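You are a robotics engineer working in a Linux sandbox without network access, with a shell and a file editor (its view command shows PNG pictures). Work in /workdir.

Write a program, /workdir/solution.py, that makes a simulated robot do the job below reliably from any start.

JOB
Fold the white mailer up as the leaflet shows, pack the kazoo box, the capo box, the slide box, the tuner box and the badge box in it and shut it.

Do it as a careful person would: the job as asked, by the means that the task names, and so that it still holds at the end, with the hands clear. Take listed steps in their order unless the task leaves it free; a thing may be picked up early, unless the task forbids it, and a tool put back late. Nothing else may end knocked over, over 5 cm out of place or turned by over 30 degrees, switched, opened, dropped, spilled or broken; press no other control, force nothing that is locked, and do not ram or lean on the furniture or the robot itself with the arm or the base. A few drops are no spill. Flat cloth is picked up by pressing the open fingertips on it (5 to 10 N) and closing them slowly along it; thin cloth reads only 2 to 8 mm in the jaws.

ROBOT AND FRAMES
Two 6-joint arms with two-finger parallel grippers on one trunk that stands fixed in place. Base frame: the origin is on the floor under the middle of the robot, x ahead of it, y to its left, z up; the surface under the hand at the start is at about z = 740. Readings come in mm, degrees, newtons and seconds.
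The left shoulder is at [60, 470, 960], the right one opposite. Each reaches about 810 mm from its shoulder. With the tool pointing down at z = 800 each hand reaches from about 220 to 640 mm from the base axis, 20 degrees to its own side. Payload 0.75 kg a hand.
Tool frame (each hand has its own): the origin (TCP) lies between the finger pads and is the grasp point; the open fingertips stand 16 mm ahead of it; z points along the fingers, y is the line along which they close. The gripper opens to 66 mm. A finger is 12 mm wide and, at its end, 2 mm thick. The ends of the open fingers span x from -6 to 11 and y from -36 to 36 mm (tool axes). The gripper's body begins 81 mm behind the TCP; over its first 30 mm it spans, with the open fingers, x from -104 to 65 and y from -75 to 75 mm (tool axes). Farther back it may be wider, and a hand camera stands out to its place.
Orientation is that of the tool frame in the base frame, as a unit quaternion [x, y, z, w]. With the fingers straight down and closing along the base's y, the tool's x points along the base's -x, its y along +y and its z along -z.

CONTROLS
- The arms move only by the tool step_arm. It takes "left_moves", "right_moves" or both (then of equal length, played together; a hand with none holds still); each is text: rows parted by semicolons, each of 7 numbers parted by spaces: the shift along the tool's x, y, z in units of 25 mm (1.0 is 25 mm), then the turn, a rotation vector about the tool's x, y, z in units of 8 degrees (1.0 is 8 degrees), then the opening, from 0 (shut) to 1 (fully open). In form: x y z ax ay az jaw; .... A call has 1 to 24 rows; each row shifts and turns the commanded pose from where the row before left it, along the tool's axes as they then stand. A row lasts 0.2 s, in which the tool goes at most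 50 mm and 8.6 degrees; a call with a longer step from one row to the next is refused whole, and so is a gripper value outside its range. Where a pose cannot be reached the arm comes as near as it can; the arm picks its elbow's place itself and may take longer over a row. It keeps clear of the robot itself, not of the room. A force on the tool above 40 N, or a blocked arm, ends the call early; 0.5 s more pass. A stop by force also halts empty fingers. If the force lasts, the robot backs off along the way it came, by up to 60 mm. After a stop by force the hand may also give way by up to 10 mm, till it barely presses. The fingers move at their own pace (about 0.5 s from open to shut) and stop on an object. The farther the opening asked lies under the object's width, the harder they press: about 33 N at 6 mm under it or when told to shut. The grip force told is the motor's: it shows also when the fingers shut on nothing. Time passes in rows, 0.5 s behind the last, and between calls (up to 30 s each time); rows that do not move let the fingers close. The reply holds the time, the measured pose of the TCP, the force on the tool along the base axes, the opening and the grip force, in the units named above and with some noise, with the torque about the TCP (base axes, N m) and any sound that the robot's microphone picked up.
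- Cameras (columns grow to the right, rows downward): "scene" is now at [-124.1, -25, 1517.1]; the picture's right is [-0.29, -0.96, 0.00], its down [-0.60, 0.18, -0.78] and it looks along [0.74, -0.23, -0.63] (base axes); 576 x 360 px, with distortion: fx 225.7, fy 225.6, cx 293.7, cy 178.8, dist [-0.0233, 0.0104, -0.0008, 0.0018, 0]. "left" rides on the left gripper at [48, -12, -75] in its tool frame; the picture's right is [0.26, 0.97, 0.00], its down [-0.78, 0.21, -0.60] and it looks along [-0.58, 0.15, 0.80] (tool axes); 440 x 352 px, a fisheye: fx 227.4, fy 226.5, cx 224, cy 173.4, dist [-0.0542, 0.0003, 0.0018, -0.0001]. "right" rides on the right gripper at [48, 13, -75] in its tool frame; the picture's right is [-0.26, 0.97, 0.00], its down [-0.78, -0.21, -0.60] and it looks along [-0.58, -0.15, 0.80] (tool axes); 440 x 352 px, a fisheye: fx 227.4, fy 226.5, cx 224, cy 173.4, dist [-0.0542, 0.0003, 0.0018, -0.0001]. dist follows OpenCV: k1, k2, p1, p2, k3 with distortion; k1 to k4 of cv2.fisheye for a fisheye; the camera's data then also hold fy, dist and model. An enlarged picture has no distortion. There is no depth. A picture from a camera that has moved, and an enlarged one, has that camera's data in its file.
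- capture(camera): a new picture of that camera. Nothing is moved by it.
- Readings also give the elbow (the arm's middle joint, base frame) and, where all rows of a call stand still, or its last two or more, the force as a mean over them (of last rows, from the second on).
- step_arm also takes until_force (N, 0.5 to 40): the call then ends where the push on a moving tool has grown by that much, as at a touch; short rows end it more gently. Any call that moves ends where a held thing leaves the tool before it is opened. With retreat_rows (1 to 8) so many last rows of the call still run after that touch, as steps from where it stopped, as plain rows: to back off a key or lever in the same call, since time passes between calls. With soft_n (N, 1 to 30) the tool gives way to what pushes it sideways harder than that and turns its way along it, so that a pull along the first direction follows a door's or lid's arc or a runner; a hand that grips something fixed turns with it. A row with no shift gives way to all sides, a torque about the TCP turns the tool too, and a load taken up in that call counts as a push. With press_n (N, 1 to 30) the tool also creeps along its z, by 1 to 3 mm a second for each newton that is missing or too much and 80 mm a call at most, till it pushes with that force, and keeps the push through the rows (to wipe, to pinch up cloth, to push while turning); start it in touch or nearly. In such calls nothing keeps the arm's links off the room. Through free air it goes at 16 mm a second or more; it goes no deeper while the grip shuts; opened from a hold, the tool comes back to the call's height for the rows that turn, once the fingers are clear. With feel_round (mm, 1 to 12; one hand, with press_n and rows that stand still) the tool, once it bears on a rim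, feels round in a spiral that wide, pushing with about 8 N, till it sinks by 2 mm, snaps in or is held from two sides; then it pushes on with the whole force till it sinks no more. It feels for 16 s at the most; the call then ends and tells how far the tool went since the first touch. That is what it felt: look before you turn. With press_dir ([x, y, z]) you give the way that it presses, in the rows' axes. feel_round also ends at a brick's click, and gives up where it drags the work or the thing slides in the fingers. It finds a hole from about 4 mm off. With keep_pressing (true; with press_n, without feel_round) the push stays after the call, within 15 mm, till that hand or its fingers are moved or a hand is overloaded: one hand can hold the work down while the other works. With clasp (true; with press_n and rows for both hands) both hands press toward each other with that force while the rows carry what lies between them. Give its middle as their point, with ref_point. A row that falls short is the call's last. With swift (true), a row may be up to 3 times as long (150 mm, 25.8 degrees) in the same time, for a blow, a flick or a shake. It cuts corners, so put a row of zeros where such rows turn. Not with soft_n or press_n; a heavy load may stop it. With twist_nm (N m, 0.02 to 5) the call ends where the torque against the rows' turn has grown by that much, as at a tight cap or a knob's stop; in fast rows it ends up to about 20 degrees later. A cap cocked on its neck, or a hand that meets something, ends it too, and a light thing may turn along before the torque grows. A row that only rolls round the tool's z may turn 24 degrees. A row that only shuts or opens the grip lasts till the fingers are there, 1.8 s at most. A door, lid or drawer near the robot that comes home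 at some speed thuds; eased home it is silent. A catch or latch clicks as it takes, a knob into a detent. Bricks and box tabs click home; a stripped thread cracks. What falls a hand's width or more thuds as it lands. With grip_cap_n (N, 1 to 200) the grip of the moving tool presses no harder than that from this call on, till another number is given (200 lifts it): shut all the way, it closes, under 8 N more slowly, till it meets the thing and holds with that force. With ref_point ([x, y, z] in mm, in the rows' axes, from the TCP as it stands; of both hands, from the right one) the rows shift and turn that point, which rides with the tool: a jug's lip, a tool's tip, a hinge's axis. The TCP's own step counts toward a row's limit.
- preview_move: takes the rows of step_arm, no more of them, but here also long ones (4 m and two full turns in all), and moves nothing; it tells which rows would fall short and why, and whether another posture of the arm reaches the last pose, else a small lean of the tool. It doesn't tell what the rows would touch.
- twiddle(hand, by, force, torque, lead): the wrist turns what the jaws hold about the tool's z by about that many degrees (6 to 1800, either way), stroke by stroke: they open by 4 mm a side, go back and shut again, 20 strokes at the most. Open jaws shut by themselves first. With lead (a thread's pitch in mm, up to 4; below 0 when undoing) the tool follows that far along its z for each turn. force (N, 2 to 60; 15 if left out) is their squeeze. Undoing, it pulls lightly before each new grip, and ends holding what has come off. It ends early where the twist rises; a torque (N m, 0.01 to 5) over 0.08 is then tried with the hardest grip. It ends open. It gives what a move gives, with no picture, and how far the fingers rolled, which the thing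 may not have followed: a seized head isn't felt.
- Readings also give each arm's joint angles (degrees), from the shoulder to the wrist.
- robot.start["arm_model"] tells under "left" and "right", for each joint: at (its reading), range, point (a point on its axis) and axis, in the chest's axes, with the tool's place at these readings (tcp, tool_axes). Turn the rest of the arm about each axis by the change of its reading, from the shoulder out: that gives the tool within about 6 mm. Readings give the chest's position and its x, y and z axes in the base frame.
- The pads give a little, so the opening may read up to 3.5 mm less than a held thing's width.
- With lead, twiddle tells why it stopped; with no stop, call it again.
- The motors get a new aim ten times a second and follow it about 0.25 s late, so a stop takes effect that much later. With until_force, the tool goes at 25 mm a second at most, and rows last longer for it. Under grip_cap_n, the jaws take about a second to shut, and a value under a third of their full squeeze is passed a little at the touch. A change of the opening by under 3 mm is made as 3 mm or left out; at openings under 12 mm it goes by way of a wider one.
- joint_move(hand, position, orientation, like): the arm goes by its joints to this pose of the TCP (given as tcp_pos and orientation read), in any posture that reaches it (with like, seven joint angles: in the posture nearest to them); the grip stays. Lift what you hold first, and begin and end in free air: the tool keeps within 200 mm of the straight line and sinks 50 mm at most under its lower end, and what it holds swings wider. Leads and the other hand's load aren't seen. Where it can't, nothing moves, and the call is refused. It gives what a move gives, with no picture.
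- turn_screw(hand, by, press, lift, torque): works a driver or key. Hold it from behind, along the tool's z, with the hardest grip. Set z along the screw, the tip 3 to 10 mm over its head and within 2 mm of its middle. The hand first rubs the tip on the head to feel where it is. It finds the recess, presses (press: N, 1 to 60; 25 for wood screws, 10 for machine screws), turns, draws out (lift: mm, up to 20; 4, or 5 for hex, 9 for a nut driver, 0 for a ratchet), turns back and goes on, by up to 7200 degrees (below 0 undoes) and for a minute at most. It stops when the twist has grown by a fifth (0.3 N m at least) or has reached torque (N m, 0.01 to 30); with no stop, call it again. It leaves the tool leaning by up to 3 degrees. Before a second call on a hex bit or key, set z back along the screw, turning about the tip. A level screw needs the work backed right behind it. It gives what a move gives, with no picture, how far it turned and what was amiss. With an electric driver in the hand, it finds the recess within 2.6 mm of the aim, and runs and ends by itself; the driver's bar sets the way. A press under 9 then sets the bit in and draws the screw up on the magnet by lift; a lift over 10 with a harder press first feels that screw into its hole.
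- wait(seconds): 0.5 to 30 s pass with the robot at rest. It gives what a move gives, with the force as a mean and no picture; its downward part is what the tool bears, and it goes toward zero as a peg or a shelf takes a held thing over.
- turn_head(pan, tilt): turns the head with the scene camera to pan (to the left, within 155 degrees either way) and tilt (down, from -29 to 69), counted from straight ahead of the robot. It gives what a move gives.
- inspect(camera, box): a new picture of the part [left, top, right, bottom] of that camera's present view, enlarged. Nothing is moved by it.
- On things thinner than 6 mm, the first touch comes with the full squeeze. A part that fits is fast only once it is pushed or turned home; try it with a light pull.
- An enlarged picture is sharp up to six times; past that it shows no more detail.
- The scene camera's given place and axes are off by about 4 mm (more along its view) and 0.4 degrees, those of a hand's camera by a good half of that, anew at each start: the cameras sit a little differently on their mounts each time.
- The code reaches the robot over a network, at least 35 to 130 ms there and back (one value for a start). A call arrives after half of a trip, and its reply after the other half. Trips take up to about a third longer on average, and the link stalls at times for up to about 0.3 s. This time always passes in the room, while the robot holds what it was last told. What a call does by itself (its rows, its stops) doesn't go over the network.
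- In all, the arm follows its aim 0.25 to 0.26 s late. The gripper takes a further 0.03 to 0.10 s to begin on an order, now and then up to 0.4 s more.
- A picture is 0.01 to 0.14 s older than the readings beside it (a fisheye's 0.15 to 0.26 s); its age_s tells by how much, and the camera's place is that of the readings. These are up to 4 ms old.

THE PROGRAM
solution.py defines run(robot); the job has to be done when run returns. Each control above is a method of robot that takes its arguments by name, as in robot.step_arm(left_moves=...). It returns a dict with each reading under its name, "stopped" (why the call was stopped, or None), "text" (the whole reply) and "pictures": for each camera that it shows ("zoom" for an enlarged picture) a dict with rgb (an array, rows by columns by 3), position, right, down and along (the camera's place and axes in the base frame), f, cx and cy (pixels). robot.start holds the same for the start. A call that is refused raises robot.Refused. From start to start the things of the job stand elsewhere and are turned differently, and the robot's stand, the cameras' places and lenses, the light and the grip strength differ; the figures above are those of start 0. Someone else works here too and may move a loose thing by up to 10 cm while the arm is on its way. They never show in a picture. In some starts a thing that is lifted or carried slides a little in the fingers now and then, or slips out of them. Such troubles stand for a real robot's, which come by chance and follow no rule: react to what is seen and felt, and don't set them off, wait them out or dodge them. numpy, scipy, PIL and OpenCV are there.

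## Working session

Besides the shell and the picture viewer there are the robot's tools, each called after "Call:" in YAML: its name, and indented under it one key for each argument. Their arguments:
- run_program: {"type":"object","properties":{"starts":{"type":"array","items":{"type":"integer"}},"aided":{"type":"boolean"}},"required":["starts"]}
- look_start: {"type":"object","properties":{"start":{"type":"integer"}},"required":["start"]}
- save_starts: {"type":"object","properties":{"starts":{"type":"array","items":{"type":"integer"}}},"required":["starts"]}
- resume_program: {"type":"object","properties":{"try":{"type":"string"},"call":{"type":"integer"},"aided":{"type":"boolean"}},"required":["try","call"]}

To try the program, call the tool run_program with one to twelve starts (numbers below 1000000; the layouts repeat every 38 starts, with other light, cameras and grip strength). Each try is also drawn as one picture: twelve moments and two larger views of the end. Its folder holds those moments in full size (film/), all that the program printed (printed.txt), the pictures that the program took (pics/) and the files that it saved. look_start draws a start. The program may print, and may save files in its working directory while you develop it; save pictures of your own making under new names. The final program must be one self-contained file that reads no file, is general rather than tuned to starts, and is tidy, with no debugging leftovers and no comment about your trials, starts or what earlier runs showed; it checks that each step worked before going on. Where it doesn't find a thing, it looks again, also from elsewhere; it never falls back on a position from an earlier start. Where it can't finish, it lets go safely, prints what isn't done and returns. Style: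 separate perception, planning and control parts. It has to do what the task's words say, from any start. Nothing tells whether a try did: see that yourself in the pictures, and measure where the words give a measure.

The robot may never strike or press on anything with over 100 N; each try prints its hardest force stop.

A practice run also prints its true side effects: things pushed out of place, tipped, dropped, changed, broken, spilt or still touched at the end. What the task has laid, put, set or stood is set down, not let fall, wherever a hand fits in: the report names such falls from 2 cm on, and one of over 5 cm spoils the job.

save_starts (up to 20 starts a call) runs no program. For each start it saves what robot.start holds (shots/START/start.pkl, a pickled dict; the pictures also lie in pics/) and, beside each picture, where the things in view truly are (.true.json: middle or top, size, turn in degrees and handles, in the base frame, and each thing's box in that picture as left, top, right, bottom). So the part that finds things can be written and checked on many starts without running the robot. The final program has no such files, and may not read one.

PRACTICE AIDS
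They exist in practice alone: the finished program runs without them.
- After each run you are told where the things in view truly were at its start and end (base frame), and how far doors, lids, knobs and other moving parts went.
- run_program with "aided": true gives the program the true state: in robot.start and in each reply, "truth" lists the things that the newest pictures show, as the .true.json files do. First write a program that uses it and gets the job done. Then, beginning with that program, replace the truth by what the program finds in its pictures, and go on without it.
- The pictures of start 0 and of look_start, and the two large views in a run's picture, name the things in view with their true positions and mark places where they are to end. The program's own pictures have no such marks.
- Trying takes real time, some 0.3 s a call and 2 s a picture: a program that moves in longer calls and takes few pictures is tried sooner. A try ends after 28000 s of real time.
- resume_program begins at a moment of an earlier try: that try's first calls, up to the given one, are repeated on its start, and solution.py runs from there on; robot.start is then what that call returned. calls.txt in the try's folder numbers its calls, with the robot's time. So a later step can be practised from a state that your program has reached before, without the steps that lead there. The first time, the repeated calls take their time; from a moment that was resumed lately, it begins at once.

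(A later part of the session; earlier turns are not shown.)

```bash
cd /workdir; cat src/z_dev.py; cat src/d3_boxes.py
```

```text
import pickle, os, time, copy, traceback
np.set_printoptions(suppress=True, linewidth=200, precision=1)
DEV = {'n': 0, 'truth': {}, 'when': {}, 'log': [], 'offset': None, 'verbose': 1, 'use_truth': True, 'stop': None}
_call = Rig.call
def _counted(self, name, **k):
    DEV['n'] += 1
    r = _call(self, name, **k)
    for p in (r.get('pictures') or {}).values(): p['call'] = DEV['n']
    for t in r.get('truth') or []:
        DEV['truth'][t['name']] = t; DEV['when'][t['name']] = DEV['n']
    if r.get('stopped') and 'left the tool' not in r['stopped'] or 'out of reach' in r.get('text', ''):
        say('STOP call', DEV['n'], (r.get('stopped') or [l for l in r['text'].split('\n') if 'out of reach' in l][0])[:110])
    if r.get('heard'): note('heard', DEV['n'], r['heard'])
    return r
Rig.call = _counted
def note(*a):
    with open('notes.txt', 'a') as f: print(*a, file=f)
def say(*a):
    print(*a); note(*a)

def picklable():
    import sys, types
    m = types.ModuleType('<run_path>'); m.__dict__.update(globals()); sys.modules['<run_path>'] = m

def truth_name(n):
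    n = n.replace('near', 'right').replace('far', 'left')
    return 'white mailer ' + {'right wall': 'right side', 'left wall': 'left side', 'flap': 'lid flap'}.get(n, n.replace('wing', 'lid wing'))
HINGES = [n for n in PANELS if n != 'base']
CEN = {n: np.r_[(np.min(PANELS[n].outline, 0) + np.max(PANELS[n].outline, 0)) / 2, 1.5] for n in HINGES}
def true_mailer(w, since):
    T = DEV['truth']; fresh = lambda n: DEV['when'].get(n, -1) > since
    for n in HINGES:
        if not fresh(truth_name(n)) and (n in w.doubt.former or truth_name(n) not in T):
            w.zoom([apply(w.mailer.pose @ folded(n, w.mailer.angles), CEN[n])], 0)
    A = {n: T.get(truth_name(n), {}).get('now', 0.) for n in HINGES}; m = T['white mailer']; place = np.array([*m['centre'][:2], m['yaw'] % 360])
    ns = [n for n in HINGES if fresh(truth_name(n)) and n not in ('inner wall',)]
    if len(ns) > 2 and not m['tilt']:
        P = np.array([apply(folded(n, A), CEN[n])[:2] for n in ns] + [[0, 0]]); Q = np.array([T[truth_name(n)]['centre'][:2] for n in ns] + [place[:2]])
        p, q = P - P.mean(0), Q - Q.mean(0); y = atand((p[:, 0] * q[:, 1] - p[:, 1] * q[:, 0]).sum(), (p * q).sum())
        place[2] += np.clip(wrap(y - place[2]), -.5, .5)
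    return Mailer(place, A), m['tilt'], [n for n in HINGES if not fresh(truth_name(n))]
SHORT = {n: ''.join(k[0] for k in n.split()) + ('g' if 'wing' in n else '') for n in HINGES}; SHORT['front wall'] = 'FW'; SHORT['flap'] = 'fl'
def brief(m, old=None):
    return '(%.0f,%.0f,%.1f) ' % tuple(m.place) + ' '.join('%s=%.0f' % (SHORT[n], a) for n, a in m.angles.items() if abs(a - (old.angles[n] if old else 0)) > 1.5)
_look = getattr(Workshop, 'look', None); _shots = Workshop.mailer_shots
def _logged_shots(w, *a, **k):
    s = _shots(w, *a, **k); DEV['shots'] = s; return s
Workshop.mailer_shots = _logged_shots
def dev_look(w):
    since = DEV['n']; e = dict(expected=copy.deepcopy(w.mailer), doubt=copy.deepcopy(w.doubt), corr=w.correction, arms={h: (a.kinematics, w.rig.joints(h), w.rig.opening(h)) for h, a in w.rig.arms.items()})
    doubt = w.doubt
    if _look and not DEV['use_truth'] == 'only': _look(w); e['seen'] = copy.deepcopy(w.mailer)
    else: w.mailer_shots()
    e['calls'] = [s.picture['call'] for s in DEV['shots']]; old = DEV.get('last'); msg = ''
    if DEV['truth']:
        w.doubt = doubt; m, tilt, stale = true_mailer(w, since); w.doubt = Doubt()
        if DEV['offset'] is None: DEV['offset'] = lying(DEV['first']) @ inverse(lying(m.place)) if norm((DEV['first'] - m.place)[:2]) < 15 else np.eye(4)
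        m.place = place_of(DEV['offset'] @ m.pose); e.update(truth=m, tilt=tilt, stale=stale, items={i.name: DEV['truth'].get(i.name) for i in ITEMS})
        if 'seen' in e:
            d = {SHORT[n]: round(w.mailer.angles[n] - m.angles[n]) for n in HINGES if abs(w.mailer.angles[n] - m.angles[n]) > 4 and n not in stale}
            msg = 'ERR %s %s' % (w.mailer.place - m.place, d)
        if DEV['use_truth']: w.mailer = copy.deepcopy(m)
        msg += ' tilt %d' % tilt if tilt else ''
    note('  look', e['calls'][0], brief(e.get('truth', w.mailer), old), msg); DEV['last'] = copy.deepcopy(e.get('truth', w.mailer))
    with open('looks.pkl', 'ab') as f: pickle.dump(e, f)
Workshop.look = dev_look
_locate = getattr(Workshop, 'locate', None)
def dev_locate(w, item):
    e = dict(item=item.name, expected=copy.deepcopy(w.boxes.get(item.name)), mailer=copy.deepcopy(w.mailer), corr=w.correction, since=DEV['n'], boxes=copy.deepcopy(w.boxes), arms={h: (a.kinematics, w.rig.joints(h), w.rig.opening(h)) for h, a in w.rig.arms.items()})
    msg = ''
    if _locate: e['seen'] = copy.deepcopy(_locate(w, item))
    elif item.name in w.boxes: w.zoom(w.boxes[item.name].skin(), 25)
    else: w.zoom(np.c_[np.argwhere(w.survey.board)[::7] * CELL + [MAP_X[0], MAP_Y[0]], np.full(len(np.argwhere(w.survey.board)[::7]), TABLE)])
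    e['until'] = DEV['n']; t = DEV['truth'].get(item.name)
    if t:
        if DEV['when'][item.name] <= e['since'] and DEV['use_truth']: w.zoom([t['centre']], 60); t = DEV['truth'][item.name]
        lo, hi = t['foot_top_z']; size = np.array(item.size, float)
        if abs(hi - lo - size[1]) < abs(hi - lo - size[2]) - 1 and t['tilt'] > 45: size = size[[0, 2, 1]]
        b = Box(item, (DEV['offset'] if DEV['offset'] is not None else np.eye(4)) @ lying([*t['centre'][:2], t['yaw']], lo), size); e['truth'] = b
        if 'seen' in e: msg = 'ERR %.1f' % b.distance_from(e['seen'])
        if DEV['use_truth']: w.boxes[item.name] = b
        msg += ' tilt %d' % t['tilt'] if t['tilt'] else ''
    b = w.boxes[item.name]; note('  box', e['since'] + 1, item.name, place_of(b.pose), b.pose[2, 3], msg)
    with open('boxes.pkl', 'ab') as f: pickle.dump(e, f)
    return b
Workshop.locate = dev_locate
_pick = Packer.pick_up
def dev_pick(w, box, t):
    note('  pick', box.item.name, t.hand, 'lean %.0f' % np.degrees(np.arccos(-t.grasp[2, 2])), 'to', place_of(t.goal), 'tray' if t.into_tray else 'relay'); _pick(w, box, t)
Packer.pick_up = dev_pick
_around = Workshop.look_around
def dev_around(w):
    _around(w); DEV['first'] = w.mailer.place.copy()
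Workshop.look_around = dev_around

def logged(cls, name):
    f = getattr(cls, name)
    def g(w, *a, **k):
        n = DEV['n']; r = f(w, *a, **k); return r
    def h(w, *a, **k):
        note(name, *[x for x in a if isinstance(x, str)], *[x.place for x in a if isinstance(x, Move)], '@%d' % DEV['n'], 't=%.0f' % w.rig.reply['t']); return f(w, *a, **k)
    setattr(cls, name, h)
for _n in ('move_mailer', 'fold', 'fold_ear', 'roll_front_wall', 'tuck_in', 'latch', 'raise_back_wall', 'pack_next', 'lift_lid', 'close_lid', 'tuck_flap', 'press_lid', 'reopen_lid', 'let_go'): logged(Job, _n)
_touch = Rig.touch_down
def dev_touch(rig, h, f, at):
    n = DEV['n']; r = _touch(rig, h, f, at); note('  touch rise %.1f push %.0f reads %.0f in %d' % (*r, rig.reply[h + '_contact_force'][2], DEV['n'] - n)); return r
Rig.touch_down = dev_touch
_level = Folding.level
def dev_level(w, *a):
    r = _level(w, *a); note('  level', r); return r
Folding.level = dev_level
_cal = Workshop.calibrate
def dev_cal(w, h):
    c = _cal(w, h); note('calibrated', h, w.rig.arms[h].kinematics.offsets, '@%d' % DEV['n']); return c
Workshop.calibrate = dev_cal

_take = Job.take_step
def dev_take(w, steps):
    state = {k: v for k, v in w.__dict__.items() if k not in ('rig', 'room', 'planner', 'survey', 'scene')}
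    if not os.path.exists('fixed.pkl'): pickle.dump((w.survey, w.scene), open('fixed.pkl', 'wb'))
    with open('ck.pkl', 'ab') as f: pickle.dump((DEV['n'], state, w.rig.arms, w.rig.clicks, {k: DEV.get(k) for k in ('truth', 'when', 'offset', 'first')}), f)
    if DEV['stop'] and steps[0] == DEV['stop']: raise GiveUp('dev stop')
    try: _take(w, steps)
    except Setback as e: note('SETBACK', e); raise
Job.take_step = dev_take
def unpickle_all(path):
    out = []
    with open(path, 'rb') as f:
        while f.peek(1): out.append(pickle.load(f))
    return out
def resumed(*pairs):
    def prepare(w):
        when = lambda folder, call: [float(l.split()[1]) for l in open(f'/workdir/runs/{folder}/calls.txt') if l.split()[0] == str(call)][0]
        folder, call = min(zip(pairs[::2], pairs[1::2]), key=lambda p: abs(when(*p) - w.rig.reply['t'])); note('resumed', folder, call)
        n, state, arms, clicks, dev = [c for c in unpickle_all(f'/workdir/runs/{folder}/ck.pkl') if c[0] == call][-1]
        w.__dict__.update(state); w.rig.arms = arms; w.rig.clicks = clicks; DEV.update(dev); DEV['n'] = n
        w.survey, w.scene = pickle.load(open(f'/workdir/runs/{folder}/fixed.pkl', 'rb'))
    Job.prepare = prepare
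_run = run
def run(robot):
    picklable(); t = time.process_time()
    try: _run(robot)
    except Exception: say(traceback.format_exc()[-900:])
    note('end', DEV['n'], 'cpu %.0f' % (time.process_time() - t))
# ======================================================================================================
# Perception: the boxes
# ======================================================================================================
# A tint is a range of colours, given by a line through pairs of log(red / green) and log(green / blue).

SURROUNDINGS = {'felt, grey and wood': ((-0.21, 0.15), (0, 0), (0.15, 0.25), (0.3, 0.8)),
                'shaded card': ((0, 0), (0.12, 0.08)), 'blue cloth': ((-0.2, -0.25), (-0.7, -0.6))}
CUBE_EDGES = np.array([np.roll([0, a, b], axis) for axis in range(3) for a in (-1, 1) for b in (-1, 1)], float)
CUBE_CORNERS = grid(*[(-0.5, 0.5)] * 3)


def tint_mask(shot, white, tint):
    """How surely each pixel is nearer to one tint than to all others, from 0 to 1."""
    chroma = -np.diff(np.log(cv2.GaussianBlur(shot.rgb, (0, 0), 0.7) / white + 0.03), axis=2)

    def distance(*tints):
        pieces = [(first, np.subtract(last, first)) for line in tints for first, last in zip(line, line[1:])]
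        return np.min([norm(chroma - first - np.clip((chroma - first) @ along / (along @ along), 0, 1)[..., None] * along)
                       for first, along in pieces], 0)

    others = [*SURROUNDINGS.values(), *(item.tint for item in ITEMS if item.tint != tint)]
    return np.clip(0.5 + (distance(*others) - distance(tint)) / 0.12, 0, 1).astype(np.float32)


def panels_before(shot, mailer, point):
    """The pixels in which the mailer's panels would hide things near a point."""
    mask = np.zeros(shot.rgb.shape[:2], np.uint8)
    for panel, pose in zip(PANELS.values(), panel_frames(mailer)):
        if np.prod(apply(inverse(pose), [point, shot.pose[:3, 3]])[:, 2]) < 0:
            corners = shot.project(apply(pose, np.c_[panel.outline, np.full(len(panel.outline), CARD / 2)]))
            cv2.fillPoly(mask, [np.clip(corners, -1e4, 1e4).astype(np.int32)], 1)
    return cv2.dilate(mask, np.ones((7, 7)))


class BoxFinder:
    """Finds an item in a picture by its tint and its edges."""

    def __init__(self, view, item, mailer, board, others):
        self.shot, self.item, self.mailer, self.board, self.others = view.shot, item, mailer, board, others
        mask = tint_mask(view.shot, view.white, item.tint)
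        self.patches = cv2.morphologyEx((mask > 0.5).astype(np.uint8), cv2.MORPH_OPEN, np.ones((3, 3)))
        self.free = np.maximum(view.looks[..., 3], self.patches)
        self.solid = cv2.morphologyEx(mask, cv2.MORPH_CLOSE, np.ones((11, 11)))
        self.tones = np.log(cv2.GaussianBlur(view.shot.rgb, (0, 0), 0.7) + 25)
        self.eye, self.layers = view.shot.pose[:3, 3], {}

    def floors(self, point):
        """The heights on which a box near a point may rest: the ground there, and the tops of other boxes."""
        cell = tuple(np.clip(map_cells(point), 0, np.array(self.board.shape) - 1).astype(int))
        in_tray = label_at(LABELS, apply(inverse(self.mailer.pose), point)) == 0
        tops = [other.skin()[:, 2].max() for other in self.others if norm((other.skin() - point)[:, :2]).min() < 25]
        return [TABLE + (CARD if in_tray else BOARD_HEIGHT * self.board[cell])] + sorted(tops)[-1:]

    def seeds(self):
        """Points at half a box's height behind the largest patches of the tint."""
        _, _, stats, centres = cv2.connectedComponentsWithStats(cv2.morphologyEx(self.patches, cv2.MORPH_CLOSE, np.ones((7, 7))))
        points = grid(span(100, 1000, 4), span(-900, 700, 4), [TABLE + 16])
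        pixels, seeds = self.shot.project(points), []
        for label in 1 + np.argsort(-stats[1:, cv2.CC_STAT_AREA])[:4]:
            point = points[norm(pixels - centres[label]).argmin()]
            if 250 < stats[label, cv2.CC_STAT_AREA] * (norm(point - self.eye) / self.shot.picture['f']) ** 2 < 9000:
                seeds.append(point)
        return seeds

    def poses(self, rows, size, floor):
        """Poses of the box's middle for rows of x, y, yaw and two tilts, with its lowest corner on the floor."""
        R = spin(2, rows[:, 2]) @ spin(0, rows[:, 3]) @ spin(1, rows[:, 4])
        return frame(R, np.c_[rows[:, :2], floor + np.abs(R[:, 2]) @ size / 2])

    def agreement(self, poses, size, free, slack):
        """For each pose: how well its edges agree with the picture, from 0 to 1, and the share that is in view."""
        points = (CUBE_EDGES[:, None] / 2 + (1 - np.abs(CUBE_EDGES))[:, None] * span(-0.42, 0.42, 0.14)[:, None]) * size
        faces = (apply(inverse(poses), self.eye)[:, None] * CUBE_EDGES > size / 2).sum(-1)[..., None]
        pixels = self.shot.project(apply(poses, points.reshape(-1, 3))).reshape(len(poses), 12, -1, 2)
        chords = (pixels[:, :, -1] - pixels[:, :, 0])[:, :, None]
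        normals = unit(chords[..., ::-1] * [1, -1])
        normals = normals * np.sign(((pixels - pixels.mean((1, 2), keepdims=True)) * normals).sum(-1, keepdims=True))
        if slack not in self.layers:
            self.layers[slack] = cv2.GaussianBlur(self.solid, (0, 0), 0.7 + slack / 2)
        inside, outside = (sample(self.layers[slack], pixels + reach * normals) for reach in (-2.8 - slack, 2 + slack))
        contrast = saturated(norm(sample(self.tones, pixels + normals) - sample(self.tones, pixels - normals)), 0.25)
        crisp = 0.4 * (slack < 2)
        values = np.where(faces == 1, (1 - crisp) * (inside - outside) + crisp * contrast, np.minimum(contrast + 0.4, 1))
        weights = norm(chords) * ((faces == 1) + crisp * (faces == 2)) * np.ones(pixels.shape[2])
        known = weights * sample(free, pixels) * self.shot.holds(pixels) / weights.sum((1, 2), keepdims=True)
        return (values * known).sum((1, 2)), known.sum((1, 2))

    def fit(self, seed, size, floor, tilts):
        """The best pose near a seed, and its merit."""
        free = self.free * (1 - panels_before(self.shot, self.mailer, seed))
        scale = self.shot.picture['f'] / norm(seed - self.eye)
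        middle = seed + (self.eye - seed) * (floor + size[2] / 2 - seed[2]) / (self.eye - seed)[2]
        rows = grid(span(-14, 14, 7), span(-14, 14, 7), span(0, 165, 15), tilts, tilts) + np.r_[middle[:2], 0, 0, 0]
        for step in (4, 2, 1, 0.5, 0.5):
            slack = int(step * scale)
            merits = in_batches(lambda some: self.agreement(self.poses(some, size, floor), size, free, slack)[0], rows)
            changes = grid(*[(-1, 0, 1)] * 3, *[np.sign(tilts)] * 2) * [step, step, 1.8 * step, 2.5 * step, 2.5 * step]
            rows = (rows[np.argsort(-merits)[:6], None] + changes).reshape(-1, 5)
        poses = self.poses(rows, size, floor)
        merits, shares = self.agreement(poses, size, free, 0)
        best = merits.argmax()
        return poses[best] @ shift(z=-size[2] / 2), merits[best] / (0.7 * shares[best] + 0.3)

    def find(self):
        """The box as it lies, and the merit of that fit. Lying flat on the ground is taken as the likeliest."""
        flat, found = np.array(self.item.size, float), [(None, 0.0)]
        sides = [size for size in (flat[[0, 2, 1]], flat[[1, 2, 0]]) if size[2] < 47]
        for seed in self.seeds():
            ground, *tops = self.floors(seed)
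            ways = ([(flat, ground, (0,), 0)] + [(size, ground, (0,), 0.05) for size in sides]
                    + [(flat, top, (0,), 0.05) for top in tops] + [(flat, ground, (-24, 0, 24), 0.13 - 0.05 * len(tops))])
            for size, floor, tilts, oddness in ways:
                if max(merit for _, merit in found) < 0.9 - oddness:
                    pose, merit = self.fit(seed, size, floor, tilts)
                    found.append((Box(self.item, pose, size), merit - oddness))
        return max(found, key=lambda each: each[1])
```

```bash
cd /workdir; cat src/a_geometry.py src/b_arms.py src/c_mailer.py
```

```text
"""Fold a roll-end mailer from its flat blank, pack five small boxes in it and shut it.

The file has five parts: models (geometry, arms, mailer), perception, planning, control and the job.
Units are millimetres, degrees and newtons. A pose is a 4 x 4 matrix; most functions also take stacks.
"""
import contextlib
import itertools
import re
from dataclasses import dataclass, field

import cv2
import numpy as np
from scipy import ndimage
from scipy.spatial import cKDTree
from scipy.spatial.transform import Rotation

TABLE = 740.0
LEFT, RIGHT = 'left', 'right'
X, Y, Z = np.eye(3)


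class Setback(Exception):
    """A step went wrong in a way that a fresh look and another attempt may mend."""


class GiveUp(Exception):
    """The job cannot be carried on."""


# ======================================================================================================
# Models: geometry
# ======================================================================================================

def sind(angle):
    return np.sin(np.radians(angle))


def cosd(angle):
    return np.cos(np.radians(angle))


def atand(y, x):
    return np.degrees(np.arctan2(y, x))


def wrap(angle, period=360):
    return (angle + period / 2) % period - period / 2


def norm(v):
    return np.linalg.norm(v, axis=-1)


def unit(v):
    v = np.asarray(v, float)
    return v / (norm(v)[..., None] + 1e-12)


def span(first, last, step):
    """Evenly spaced values from first to last, at most step apart."""
    return np.linspace(first, last, int(np.ceil(abs(last - first) / step - 1e-9)) + 1)


def grid(*axes):
    """All combinations of the given values, one per row."""
    return np.stack(np.meshgrid(*axes, indexing='ij'), -1).reshape(-1, len(axes)).astype(float)


def spin(axis, angle):
    """Rotation matrices about the x (0), y (1) or z (2) axis."""
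    i, j = (axis + 1) % 3, (axis + 2) % 3
    R = np.zeros(np.shape(angle) + (3, 3))
    R[..., axis, axis] = 1
    R[..., i, i] = R[..., j, j] = cosd(angle)
    R[..., j, i] = sind(angle)
    R[..., i, j] = -R[..., j, i]
    return R


def turn(vector):
    return Rotation.from_rotvec(vector, degrees=True).as_matrix()


def turn_vector(pose):
    return Rotation.from_matrix(pose[..., :3, :3]).as_rotvec(degrees=True)


def frame(R=np.eye(3), p=(0, 0, 0)):
    p = np.asarray(p, float)
    T = np.zeros(np.broadcast_shapes(R.shape[:-2], p.shape[:-1]) + (4, 4))
    T[..., :3, :3], T[..., :3, 3], T[..., 3, 3] = R, p, 1
    return T


def shift(x=0.0, y=0.0, z=0.0):
    return frame(p=(x, y, z))


def nudge(six):
    """The pose of a small shift (first three numbers) and rotation vector (last three)."""
    return frame(turn(six[..., 3:6]), six[..., :3])


def lying(place, z=TABLE):
    """The pose of a thing that lies level at place = (x, y, yaw)."""
    place = np.asarray(place, float)
    return frame(spin(2, place[..., 2]), place * [1, 1, 0] + Z * z)


def place_of(pose):
    return np.array([*pose[:2, 3], atand(pose[1, 0], pose[0, 0]) % 360])


def inverse(T):
    R = np.swapaxes(T[..., :3, :3], -1, -2)
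    return frame(R, -(R @ T[..., :3, 3:])[..., 0])


def apply(T, points):
    points = np.asarray(points, float)
    if points.ndim == 1:
        return T[..., :3, :3] @ points + T[..., :3, 3]
    return points @ np.swapaxes(T[..., :3, :3], -1, -2) + T[..., None, :3, 3]


def glide(start, goals, step, angle=6.0):
    """Poses along straight lines from start through the goals, with bounded shifts and turns."""
    poses = []
    for goal in goals:
        move, twist = goal[:3, 3] - start[:3, 3], turn_vector(inverse(start) @ goal)
        count = int(max(norm(move) / step, norm(twist) / angle)) + 1
        parts = np.arange(1, count + 1)[:, None] / count
        poses += list(frame(start[:3, :3] @ turn(parts * twist), start[:3, 3] + parts * move))
        start = goal
    return np.array(poses)


def robust_fit(residuals, spread, softness, start=None, rounds=4):
    """Parameters, a priori zero give or take spread, that explain the residuals in spite of outliers."""
    spread = np.asarray(spread, float)
    x = np.zeros(len(spread)) if start is None else np.array(start, float)
    for _ in range(rounds):
        e = residuals(x)
        J = np.stack([(residuals(x + d) - e) / 0.01 for d in np.eye(len(x)) * 0.01], 1)
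        weight = 1 / (softness ** 2 + e ** 2) / 4
        x -= np.linalg.solve(J.T @ (J * weight[:, None]) + np.diag(spread ** -2), J.T @ (e * weight) + x / spread ** 2)
    return x
# ======================================================================================================
# Models: the arms
# ======================================================================================================

SIDE = {LEFT: -1, RIGHT: 1}
SHOULDER = {hand: np.array([60.0, -470 * side, 960]) for hand, side in SIDE.items()}
UPPER_ARM, FOREARM, HAND = np.array([60.0, 0, 300]), 300.0, 200.0
JOINT_LOW = np.array([-175, -104, 2, -175, -105, -175.0])
JOINT_HIGH = np.array([175, 70, 178, 175, 126, 175.0])
FULL_OPENING, FULL_SQUEEZE = 66.0, 200
TIP = np.array([2.5, 0, 16])                      # between the fingertips, tool frame
TRUNK_FRONT = 184.0                               # the hands stay ahead of this

# Corners of the gripper's body, and spheres (x, y, z, radius) that cover it.
HAND_CORNERS = np.vstack([grid((-19, 21), (-75, 75), (-72, -97)), grid([-104], (-22, 22), (-95, -118)),
                          grid([65], (-22, 22), (-72, -88)), grid((-35, 35), (-35, 35), (-130, -200))])
HAND_SPHERES = np.vstack([grid([1], (-54, -27, 0, 27, 54), [-84], [23]), grid([0], [0], (-130, -165, -200), [36]),
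                          [[46, 0, -80, 24], [-78, 0, -105, 28], [-45, 0, -100, 22]]])
FOREARM_SPHERES = np.linspace(0.2, 1, 5)          # shares of the way from wrist to elbow

# The soft joints: give under gravity (deg per N m), under a push (N m per deg), and their dead band (deg).
SAG = np.array([0, 0.175, 0.1, 0.5, 0.3, 0])
STIFFNESS = np.array([2.9, 4.4, 5.0, 1.0, 2.3, 0.45])
DEAD_BAND = np.array([0.155, 0.55, 0.45, 0.18, 0.28, 0.19])
DEAD_BAND_PER_LOAD = np.array([0, 0.42, 0, 0, 0, 0])


def links(hand, q):
    """Elbow, wrist and the orientations of the six links."""
    signs = (SIDE[hand], 1, 1, SIDE[hand], 1, SIDE[hand])
    turns = [spin(axis, sign * q[..., i]) for i, (axis, sign) in enumerate(zip((2, 1, 1, 2, 1, 2), signs))]
    R = list(itertools.accumulate(turns, np.matmul))
    elbow = SHOULDER[hand] + R[1] @ UPPER_ARM
    return elbow, elbow + R[2][..., 2] * FOREARM, R


def tool_pose(hand, q):
    _, wrist, R = links(hand, q)
    return frame(R[5], wrist + R[5][..., 2] * HAND)


def joint_angles(hand, T):
    """Inverse kinematics with the elbow up and the wrist bent forward; NaN where out of reach."""
    w = T[..., :3, 3] - T[..., :3, 2] * HAND - SHOULDER[hand]
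    upper, crook = norm(UPPER_ARM), atand(UPPER_ARM[0], UPPER_ARM[2])
    with np.errstate(invalid='ignore'):
        bend = np.degrees(np.arccos((norm(w) ** 2 - upper ** 2 - FOREARM ** 2) / (2 * upper * FOREARM)))
    pan = atand(w[..., 1], w[..., 0])
    lift = atand(norm(w[..., :2]), w[..., 2]) - atand(FOREARM * sind(bend), upper + FOREARM * cosd(bend))
    M = np.swapaxes(spin(2, pan) @ spin(1, lift + bend), -1, -2) @ T[..., :3, :3]
    side = SIDE[hand]
    return np.stack([side * pan, lift - crook, bend + crook, side * atand(M[..., 1, 2], M[..., 0, 2]),
                     atand(norm(M[..., :2, 2]), M[..., 2, 2]), side * atand(M[..., 2, 1], -M[..., 2, 0])], -1)


def joint_axes(hand, q):
    """A point on each joint's axis, and its direction."""
    elbow, wrist, R = links(hand, q)
    side, shoulder = SIDE[hand], SHOULDER[hand]
    return (np.array([shoulder, shoulder, elbow, wrist, wrist, wrist]),
            np.array([side * Z, R[0][:, 1], R[0][:, 1], side * R[2][:, 2], R[3][:, 1], side * R[5][:, 2]]))


def joint_torques(hand, q, point, force):
    """Torques (N m) about the six axes of a force that acts at a point."""
    origins, axes = joint_axes(hand, q)
    return (np.cross(point - origins, force) * axes).sum(1) / 1000


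def compliance(hand, q, part):
    """By how many millimetres a part of the hand gives upward for each newton."""
    torques = joint_torques(hand, q, apply(tool_pose(hand, q), part), Z)
    return 1000 * np.radians(torques @ (torques / STIFFNESS))


def gravity_torques(hand, q):
    elbow, wrist, R = links(hand, q)
    masses = ((2, 0.79, SHOULDER[hand] + R[1] @ [20, 0, 205]), (3, 0.74, elbow + 0.6 * (wrist - elbow)),
              (6, 0.95, wrist + R[5][:, 2] * 90))
    return sum(joint_torques(hand, q, centre, -9.81 * mass * Z) * (np.arange(6) < borne_by)
               for borne_by, mass, centre in masses)


def finger_spheres(opening):
    return np.array([[2.5, side * (opening / 2 + out), z, radius] for side in (-1, 1)
                     for out, z, radius in ((1, 10, 6), (3, -10, 10), (7, -35, 15), (10, -60, 19))])


def arm_spheres(hand, q, opening):
    """Centres and radii of spheres that cover fingers, gripper and forearm."""
    elbow, wrist, _ = links(hand, q)
    spheres = np.vstack([finger_spheres(opening), HAND_SPHERES])
    forearm = wrist[..., None, :] + (elbow - wrist)[..., None, :] * FOREARM_SPHERES[:, None]
    centres = np.concatenate([apply(tool_pose(hand, q), spheres[:, :3]), forearm], -2)
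    return centres, np.r_[spheres[:, 3], [40] * len(FOREARM_SPHERES)]


def pointing(point, along, closing, part=TIP):
    """The tool pose that puts a part of the hand at a point, with given finger and closing directions."""
    along = unit(along)
    closing = unit(closing - along * np.dot(closing, along))
    R = np.stack([np.cross(closing, along), closing, along], 1)
    return frame(R, point - R @ part)


def fingertip(side, opening):
    return TIP + Y * side * (opening / 2 + 0.5)


@dataclass
class Kinematics:
    """One arm's map between joint readings and where its tool really is."""
    hand: str
    offsets: np.ndarray = field(default_factory=lambda: np.zeros(6))
    displacement: np.ndarray = field(default_factory=lambda: np.zeros(3))

    def pose(self, q):
        return shift(*self.displacement) @ tool_pose(self.hand, q + self.offsets)

    def joints(self, T):
        return joint_angles(self.hand, shift(*-self.displacement) @ T) - self.offsets

    def spheres(self, q, opening):
        centres, radii = arm_spheres(self.hand, q + self.offsets, opening)
        return centres + self.displacement, radii

    def silhouette(self, q, opening):
        """Generous spheres round all that may hide things from the head: the arm and its half of the trunk."""
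        centres, radii = self.spheres(q, opening)
        shoulder = SHOULDER[self.hand]
        trunk, upper_arm = np.linspace(shoulder * [1, 0, 1], shoulder, 10), np.linspace(shoulder, links(self.hand, q)[0], 8)
        return np.vstack([centres, trunk, upper_arm]), np.r_[radii + 16, [95] * 10, [75] * 8]


def read_pose(reply, hand):
    return frame(Rotation.from_quat(reply[hand + '_orientation']).as_matrix(), reply[hand + '_tcp_pos'])


def read_joints(reply, hand):
    """The joint readings, sharpened with the finer digits of the pose reading."""
    q = np.delete(np.array(reply[hand + '_joint angles'], float), 2)
    read, model = read_pose(reply, hand), tool_pose(hand, q)
    origins, axes = joint_axes(hand, q)
    rates = np.vstack([np.radians(np.cross(axes, model[:3, 3] - origins).T) / 0.25, axes.T / 0.06, np.eye(6) / 0.05])
    gaps = np.r_[(read - model)[:3, 3] / 0.25, turn_vector(read @ inverse(model)) / 0.06, np.zeros(6)]
    return q + np.linalg.lstsq(rates, gaps, rcond=None)[0]
# ======================================================================================================
# Models: the mailer and the things to pack
# ======================================================================================================
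# The mailer's frame lies under the middle of its base; y runs from the front wall to the lid, and the
# "near" side wall is at +x. Panels are described where they lie in the flat blank.

CARD = 3.0
SIDE_X, EAR_Y, WING_X = 106.5, 88.2, 102.3
FRONT_Y, TOP_Y, INNER_Y, BACK_Y, LID_Y, FLAP_Y = -91.7, -144.7, -151.5, 91.6, 144.6, 317.6
SIDE_LENGTH, WING_LENGTH, FLAP_LENGTH, ROLL_LENGTH = 52.3, 44.1, 46.0, 58.0
SIDES = {'near': 1, 'far': -1}
TABS = 2


@dataclass
class Panel:
    parent: str
    hinge: tuple            # a point on the hinge
    outward: tuple          # from the parent into this panel
    outline: list


def mirrored(half):
    return half + [(-x, y) for x, y in half[::-1]]


def make_panels():
    panels = {
        'base': Panel('', (0, 0), (0, 0), mirrored([(SIDE_X, FRONT_Y), (SIDE_X, BACK_Y)])),
        'front wall': Panel('base', (0, FRONT_Y), (0, -1), mirrored([(SIDE_X, FRONT_Y), (SIDE_X, TOP_Y)])),
        'wall top': Panel('front wall', (0, TOP_Y), (0, -1), mirrored([(102.8, TOP_Y), (102.8, INNER_Y)])),
        'inner wall': Panel('wall top', (0, INNER_Y), (0, -1), mirrored(
            [(102.6, INNER_Y), (99.7, -202.5), (76.2, -202.5), (73.3, -205.5), (43, -205.5), (40.3, -202.5)])),
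        'back wall': Panel('base', (0, BACK_Y), (0, 1), mirrored([(106, BACK_Y), (106, LID_Y)])),
        'lid': Panel('back wall', (0, LID_Y), (0, 1), mirrored([(WING_X, LID_Y), (WING_X, FLAP_Y)])),
        'flap': Panel('lid', (0, FLAP_Y), (0, 1), mirrored([(96.6, FLAP_Y), (85, FLAP_Y + FLAP_LENGTH)]))}
    wall = [(SIDE_X, -EAR_Y), (SIDE_X + SIDE_LENGTH, -EAR_Y), (SIDE_X + SIDE_LENGTH, EAR_Y), (SIDE_X, EAR_Y)]
    ear = [(109.7, EAR_Y), (156.8, EAR_Y), (156.8, 128), (146.5, 147.8), (109.7, 147.8)]
    wing = [(WING_X, 151.5), (110, 153.5), (118, 159), (128, 169), (138, 184), (146.4, 201), (146.4, 294.5), (WING_X, 312.5)]
    for side, s in SIDES.items():
        panels[f'{side} wall'] = Panel('base', (s * SIDE_X, 0), (s, 0), [(s * x, y) for x, y in wall])
        panels[f'{side} wing'] = Panel('lid', (s * WING_X, 245), (s, 0), [(s * x, y) for x, y in wing])
        for end, e in (('front', -1), ('back', 1)):
            panels[f'{side} {end} ear'] = Panel(f'{side} wall', (s * 133, e * EAR_Y), (0, e),
                                                [(s * x, e * y) for x, y in ear])
    return panels


PANELS = make_panels()
BLANK_OUTLINE = mirrored([
    (40.3, -202.5), (43, -205.5), (73.3, -205.5), (76.2, -202.5), (99.7, -202.5), (102.8, -146), (107, -146),
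    (109.7, -147.8), (146.5, -147.8), (156.8, -128), (156.8, -88.7), (158.8, -88.7), (158.8, 88.7), (156.8, 88.7),
    (156.8, 128), (146.5, 147.8), (109.7, 147.8), (106, 145.5), (102.5, 145.5), (102.5, 151.5), (110, 153.5),
    (118, 159), (128, 169), (138, 184), (146, 201), (146, 294.5), (102.5, 312), (102.5, 318.5), (96.3, 319.5),
    (85, 363.5)])


def rim_samples(outline, step, shortest=12):
    """Points along the longer edges of a polygon in the plane z = 0, and the outward normals there."""
    corners = np.array(outline, float)
    sense = np.sign(cv2.contourArea(corners.astype(np.float32), oriented=True))
    points, normals = [], []
    for a, b in zip(corners, np.roll(corners, -1, 0)):
        length, along = norm(b - a), unit(b - a)
        if length >= shortest:
            for s in span(3, length - 3, step):
                points.append([*(a + along * s), 0])
                normals.append([sense * along[1], -sense * along[0], 0])
    return np.array(points).reshape(-1, 3), np.array(normals).reshape(-1, 3)


def folded(name, angles):
    """Takes a panel's flat coordinates to the mailer's frame, with the hinges at the given angles."""
    panel = PANELS[name]
    if not panel.parent:
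        return np.eye(4)
    (ox, oy), pivot, angle = panel.outward, np.array([*panel.hinge, CARD / 2]), angles.get(name, 0.0)
    R = spin(0, oy * angle) if oy else spin(1, -ox * angle)
    return folded(panel.parent, angles) @ frame(R, pivot - R @ pivot)


def lineage(name):
    """A panel and the panels that carry it."""
    return [name] + lineage(PANELS[name].parent) if name else []


def hinge_frame(name):
    """A frame under a hinge of the flat blank: x points inward, y along the hinge and z up."""
    inward = -np.array([*PANELS[name].outward, 0.0])
    return frame(np.stack([inward, np.cross(Z, inward), Z], 1), [*PANELS[name].hinge, 0])


def face_samples(outline, step=14):
    corners = np.array(outline, np.float32)
    inside = [p for p in grid(*[span(low, high, step) for low, high in zip(corners.min(0), corners.max(0))])
              if cv2.pointPolygonTest(corners, tuple(p), True) > -1]
    return np.c_[np.vstack([corners, inside]), np.full(len(corners) + len(inside), CARD / 2)]


FACE_SAMPLES = {name: face_samples(panel.outline) for name, panel in PANELS.items()}


def shell(angles, rims_only=False):
    """Points all over the card, or along the panels' rims alone, in the mailer's frame."""
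    return np.vstack([apply(folded(name, angles), rim_samples(panel.outline, 45, 6)[0] if rims_only
                            else FACE_SAMPLES[name]) for name, panel in PANELS.items()])


@dataclass
class Mailer:
    place: np.ndarray       # x, y, yaw
    angles: dict = field(default_factory=lambda: {name: 0.0 for name in PANELS if name != 'base'})

    @property
    def pose(self):
        return lying(self.place)

    def bend(self, name):
        """A hinge's angle; the two hinges that flank the narrow top of the front wall count as one."""
        return self.angles[name] + (self.angles['inner wall'] if name == 'wall top' else 0)


def rest_angle(overbend):
    """The angle to which a hinge springs back."""
    return 0.56 * (overbend - 14)


@dataclass
class Item:
    name: str
    size: tuple
    tint: tuple
    slot: tuple             # where it goes in the mailer, its long side along y


ITEMS = [Item('kazoo box', (100, 28, 22), ((0.55, 0.45), (0.85, 1.3)), (-68, 5)),
         Item('capo box', (80, 40, 20), ((-0.36, 0.27), (-0.42, 0), (-1.2, 0.05)), (-4, 32)),
         Item('slide box', (66, 26, 24), ((0.22, -0.3), (0.36, -0.7)), (62, 38)),
         Item('tuner box', (46, 40, 22), ((0.82, 0.06), (1.4, 0.35)), (62, -32)),
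         Item('badge box', (42, 42, 18), ((0.36, -0.05), (0.58, 0.03)), (-4, -38))]


@dataclass
class Box:
    """An item as it lies: the pose of the middle of its underside, and its length, width and height."""
    item: Item
    pose: np.ndarray
    size: np.ndarray

    def skin(self):
        return apply(self.pose, grid(*[span(-s / 2, s / 2, 7) for s in self.size[:2]], span(0, self.size[2], 12)))

    def distance_from(self, other):
        """How far its corners lie from those of another."""
        mine, theirs = (apply(box.pose, grid((-0.5, 0.5), (-0.5, 0.5), [0]) * box.size)[:, :2] for box in (self, other))
        return norm(mine[:, None] - theirs).min(1).max()


BOARD_HEIGHT = 9.0
LEAFLET_FACE = np.array([(-210, -96, 0), (210, -96, 0), (210, 45, 265), (-210, 45, 265.0)])
```

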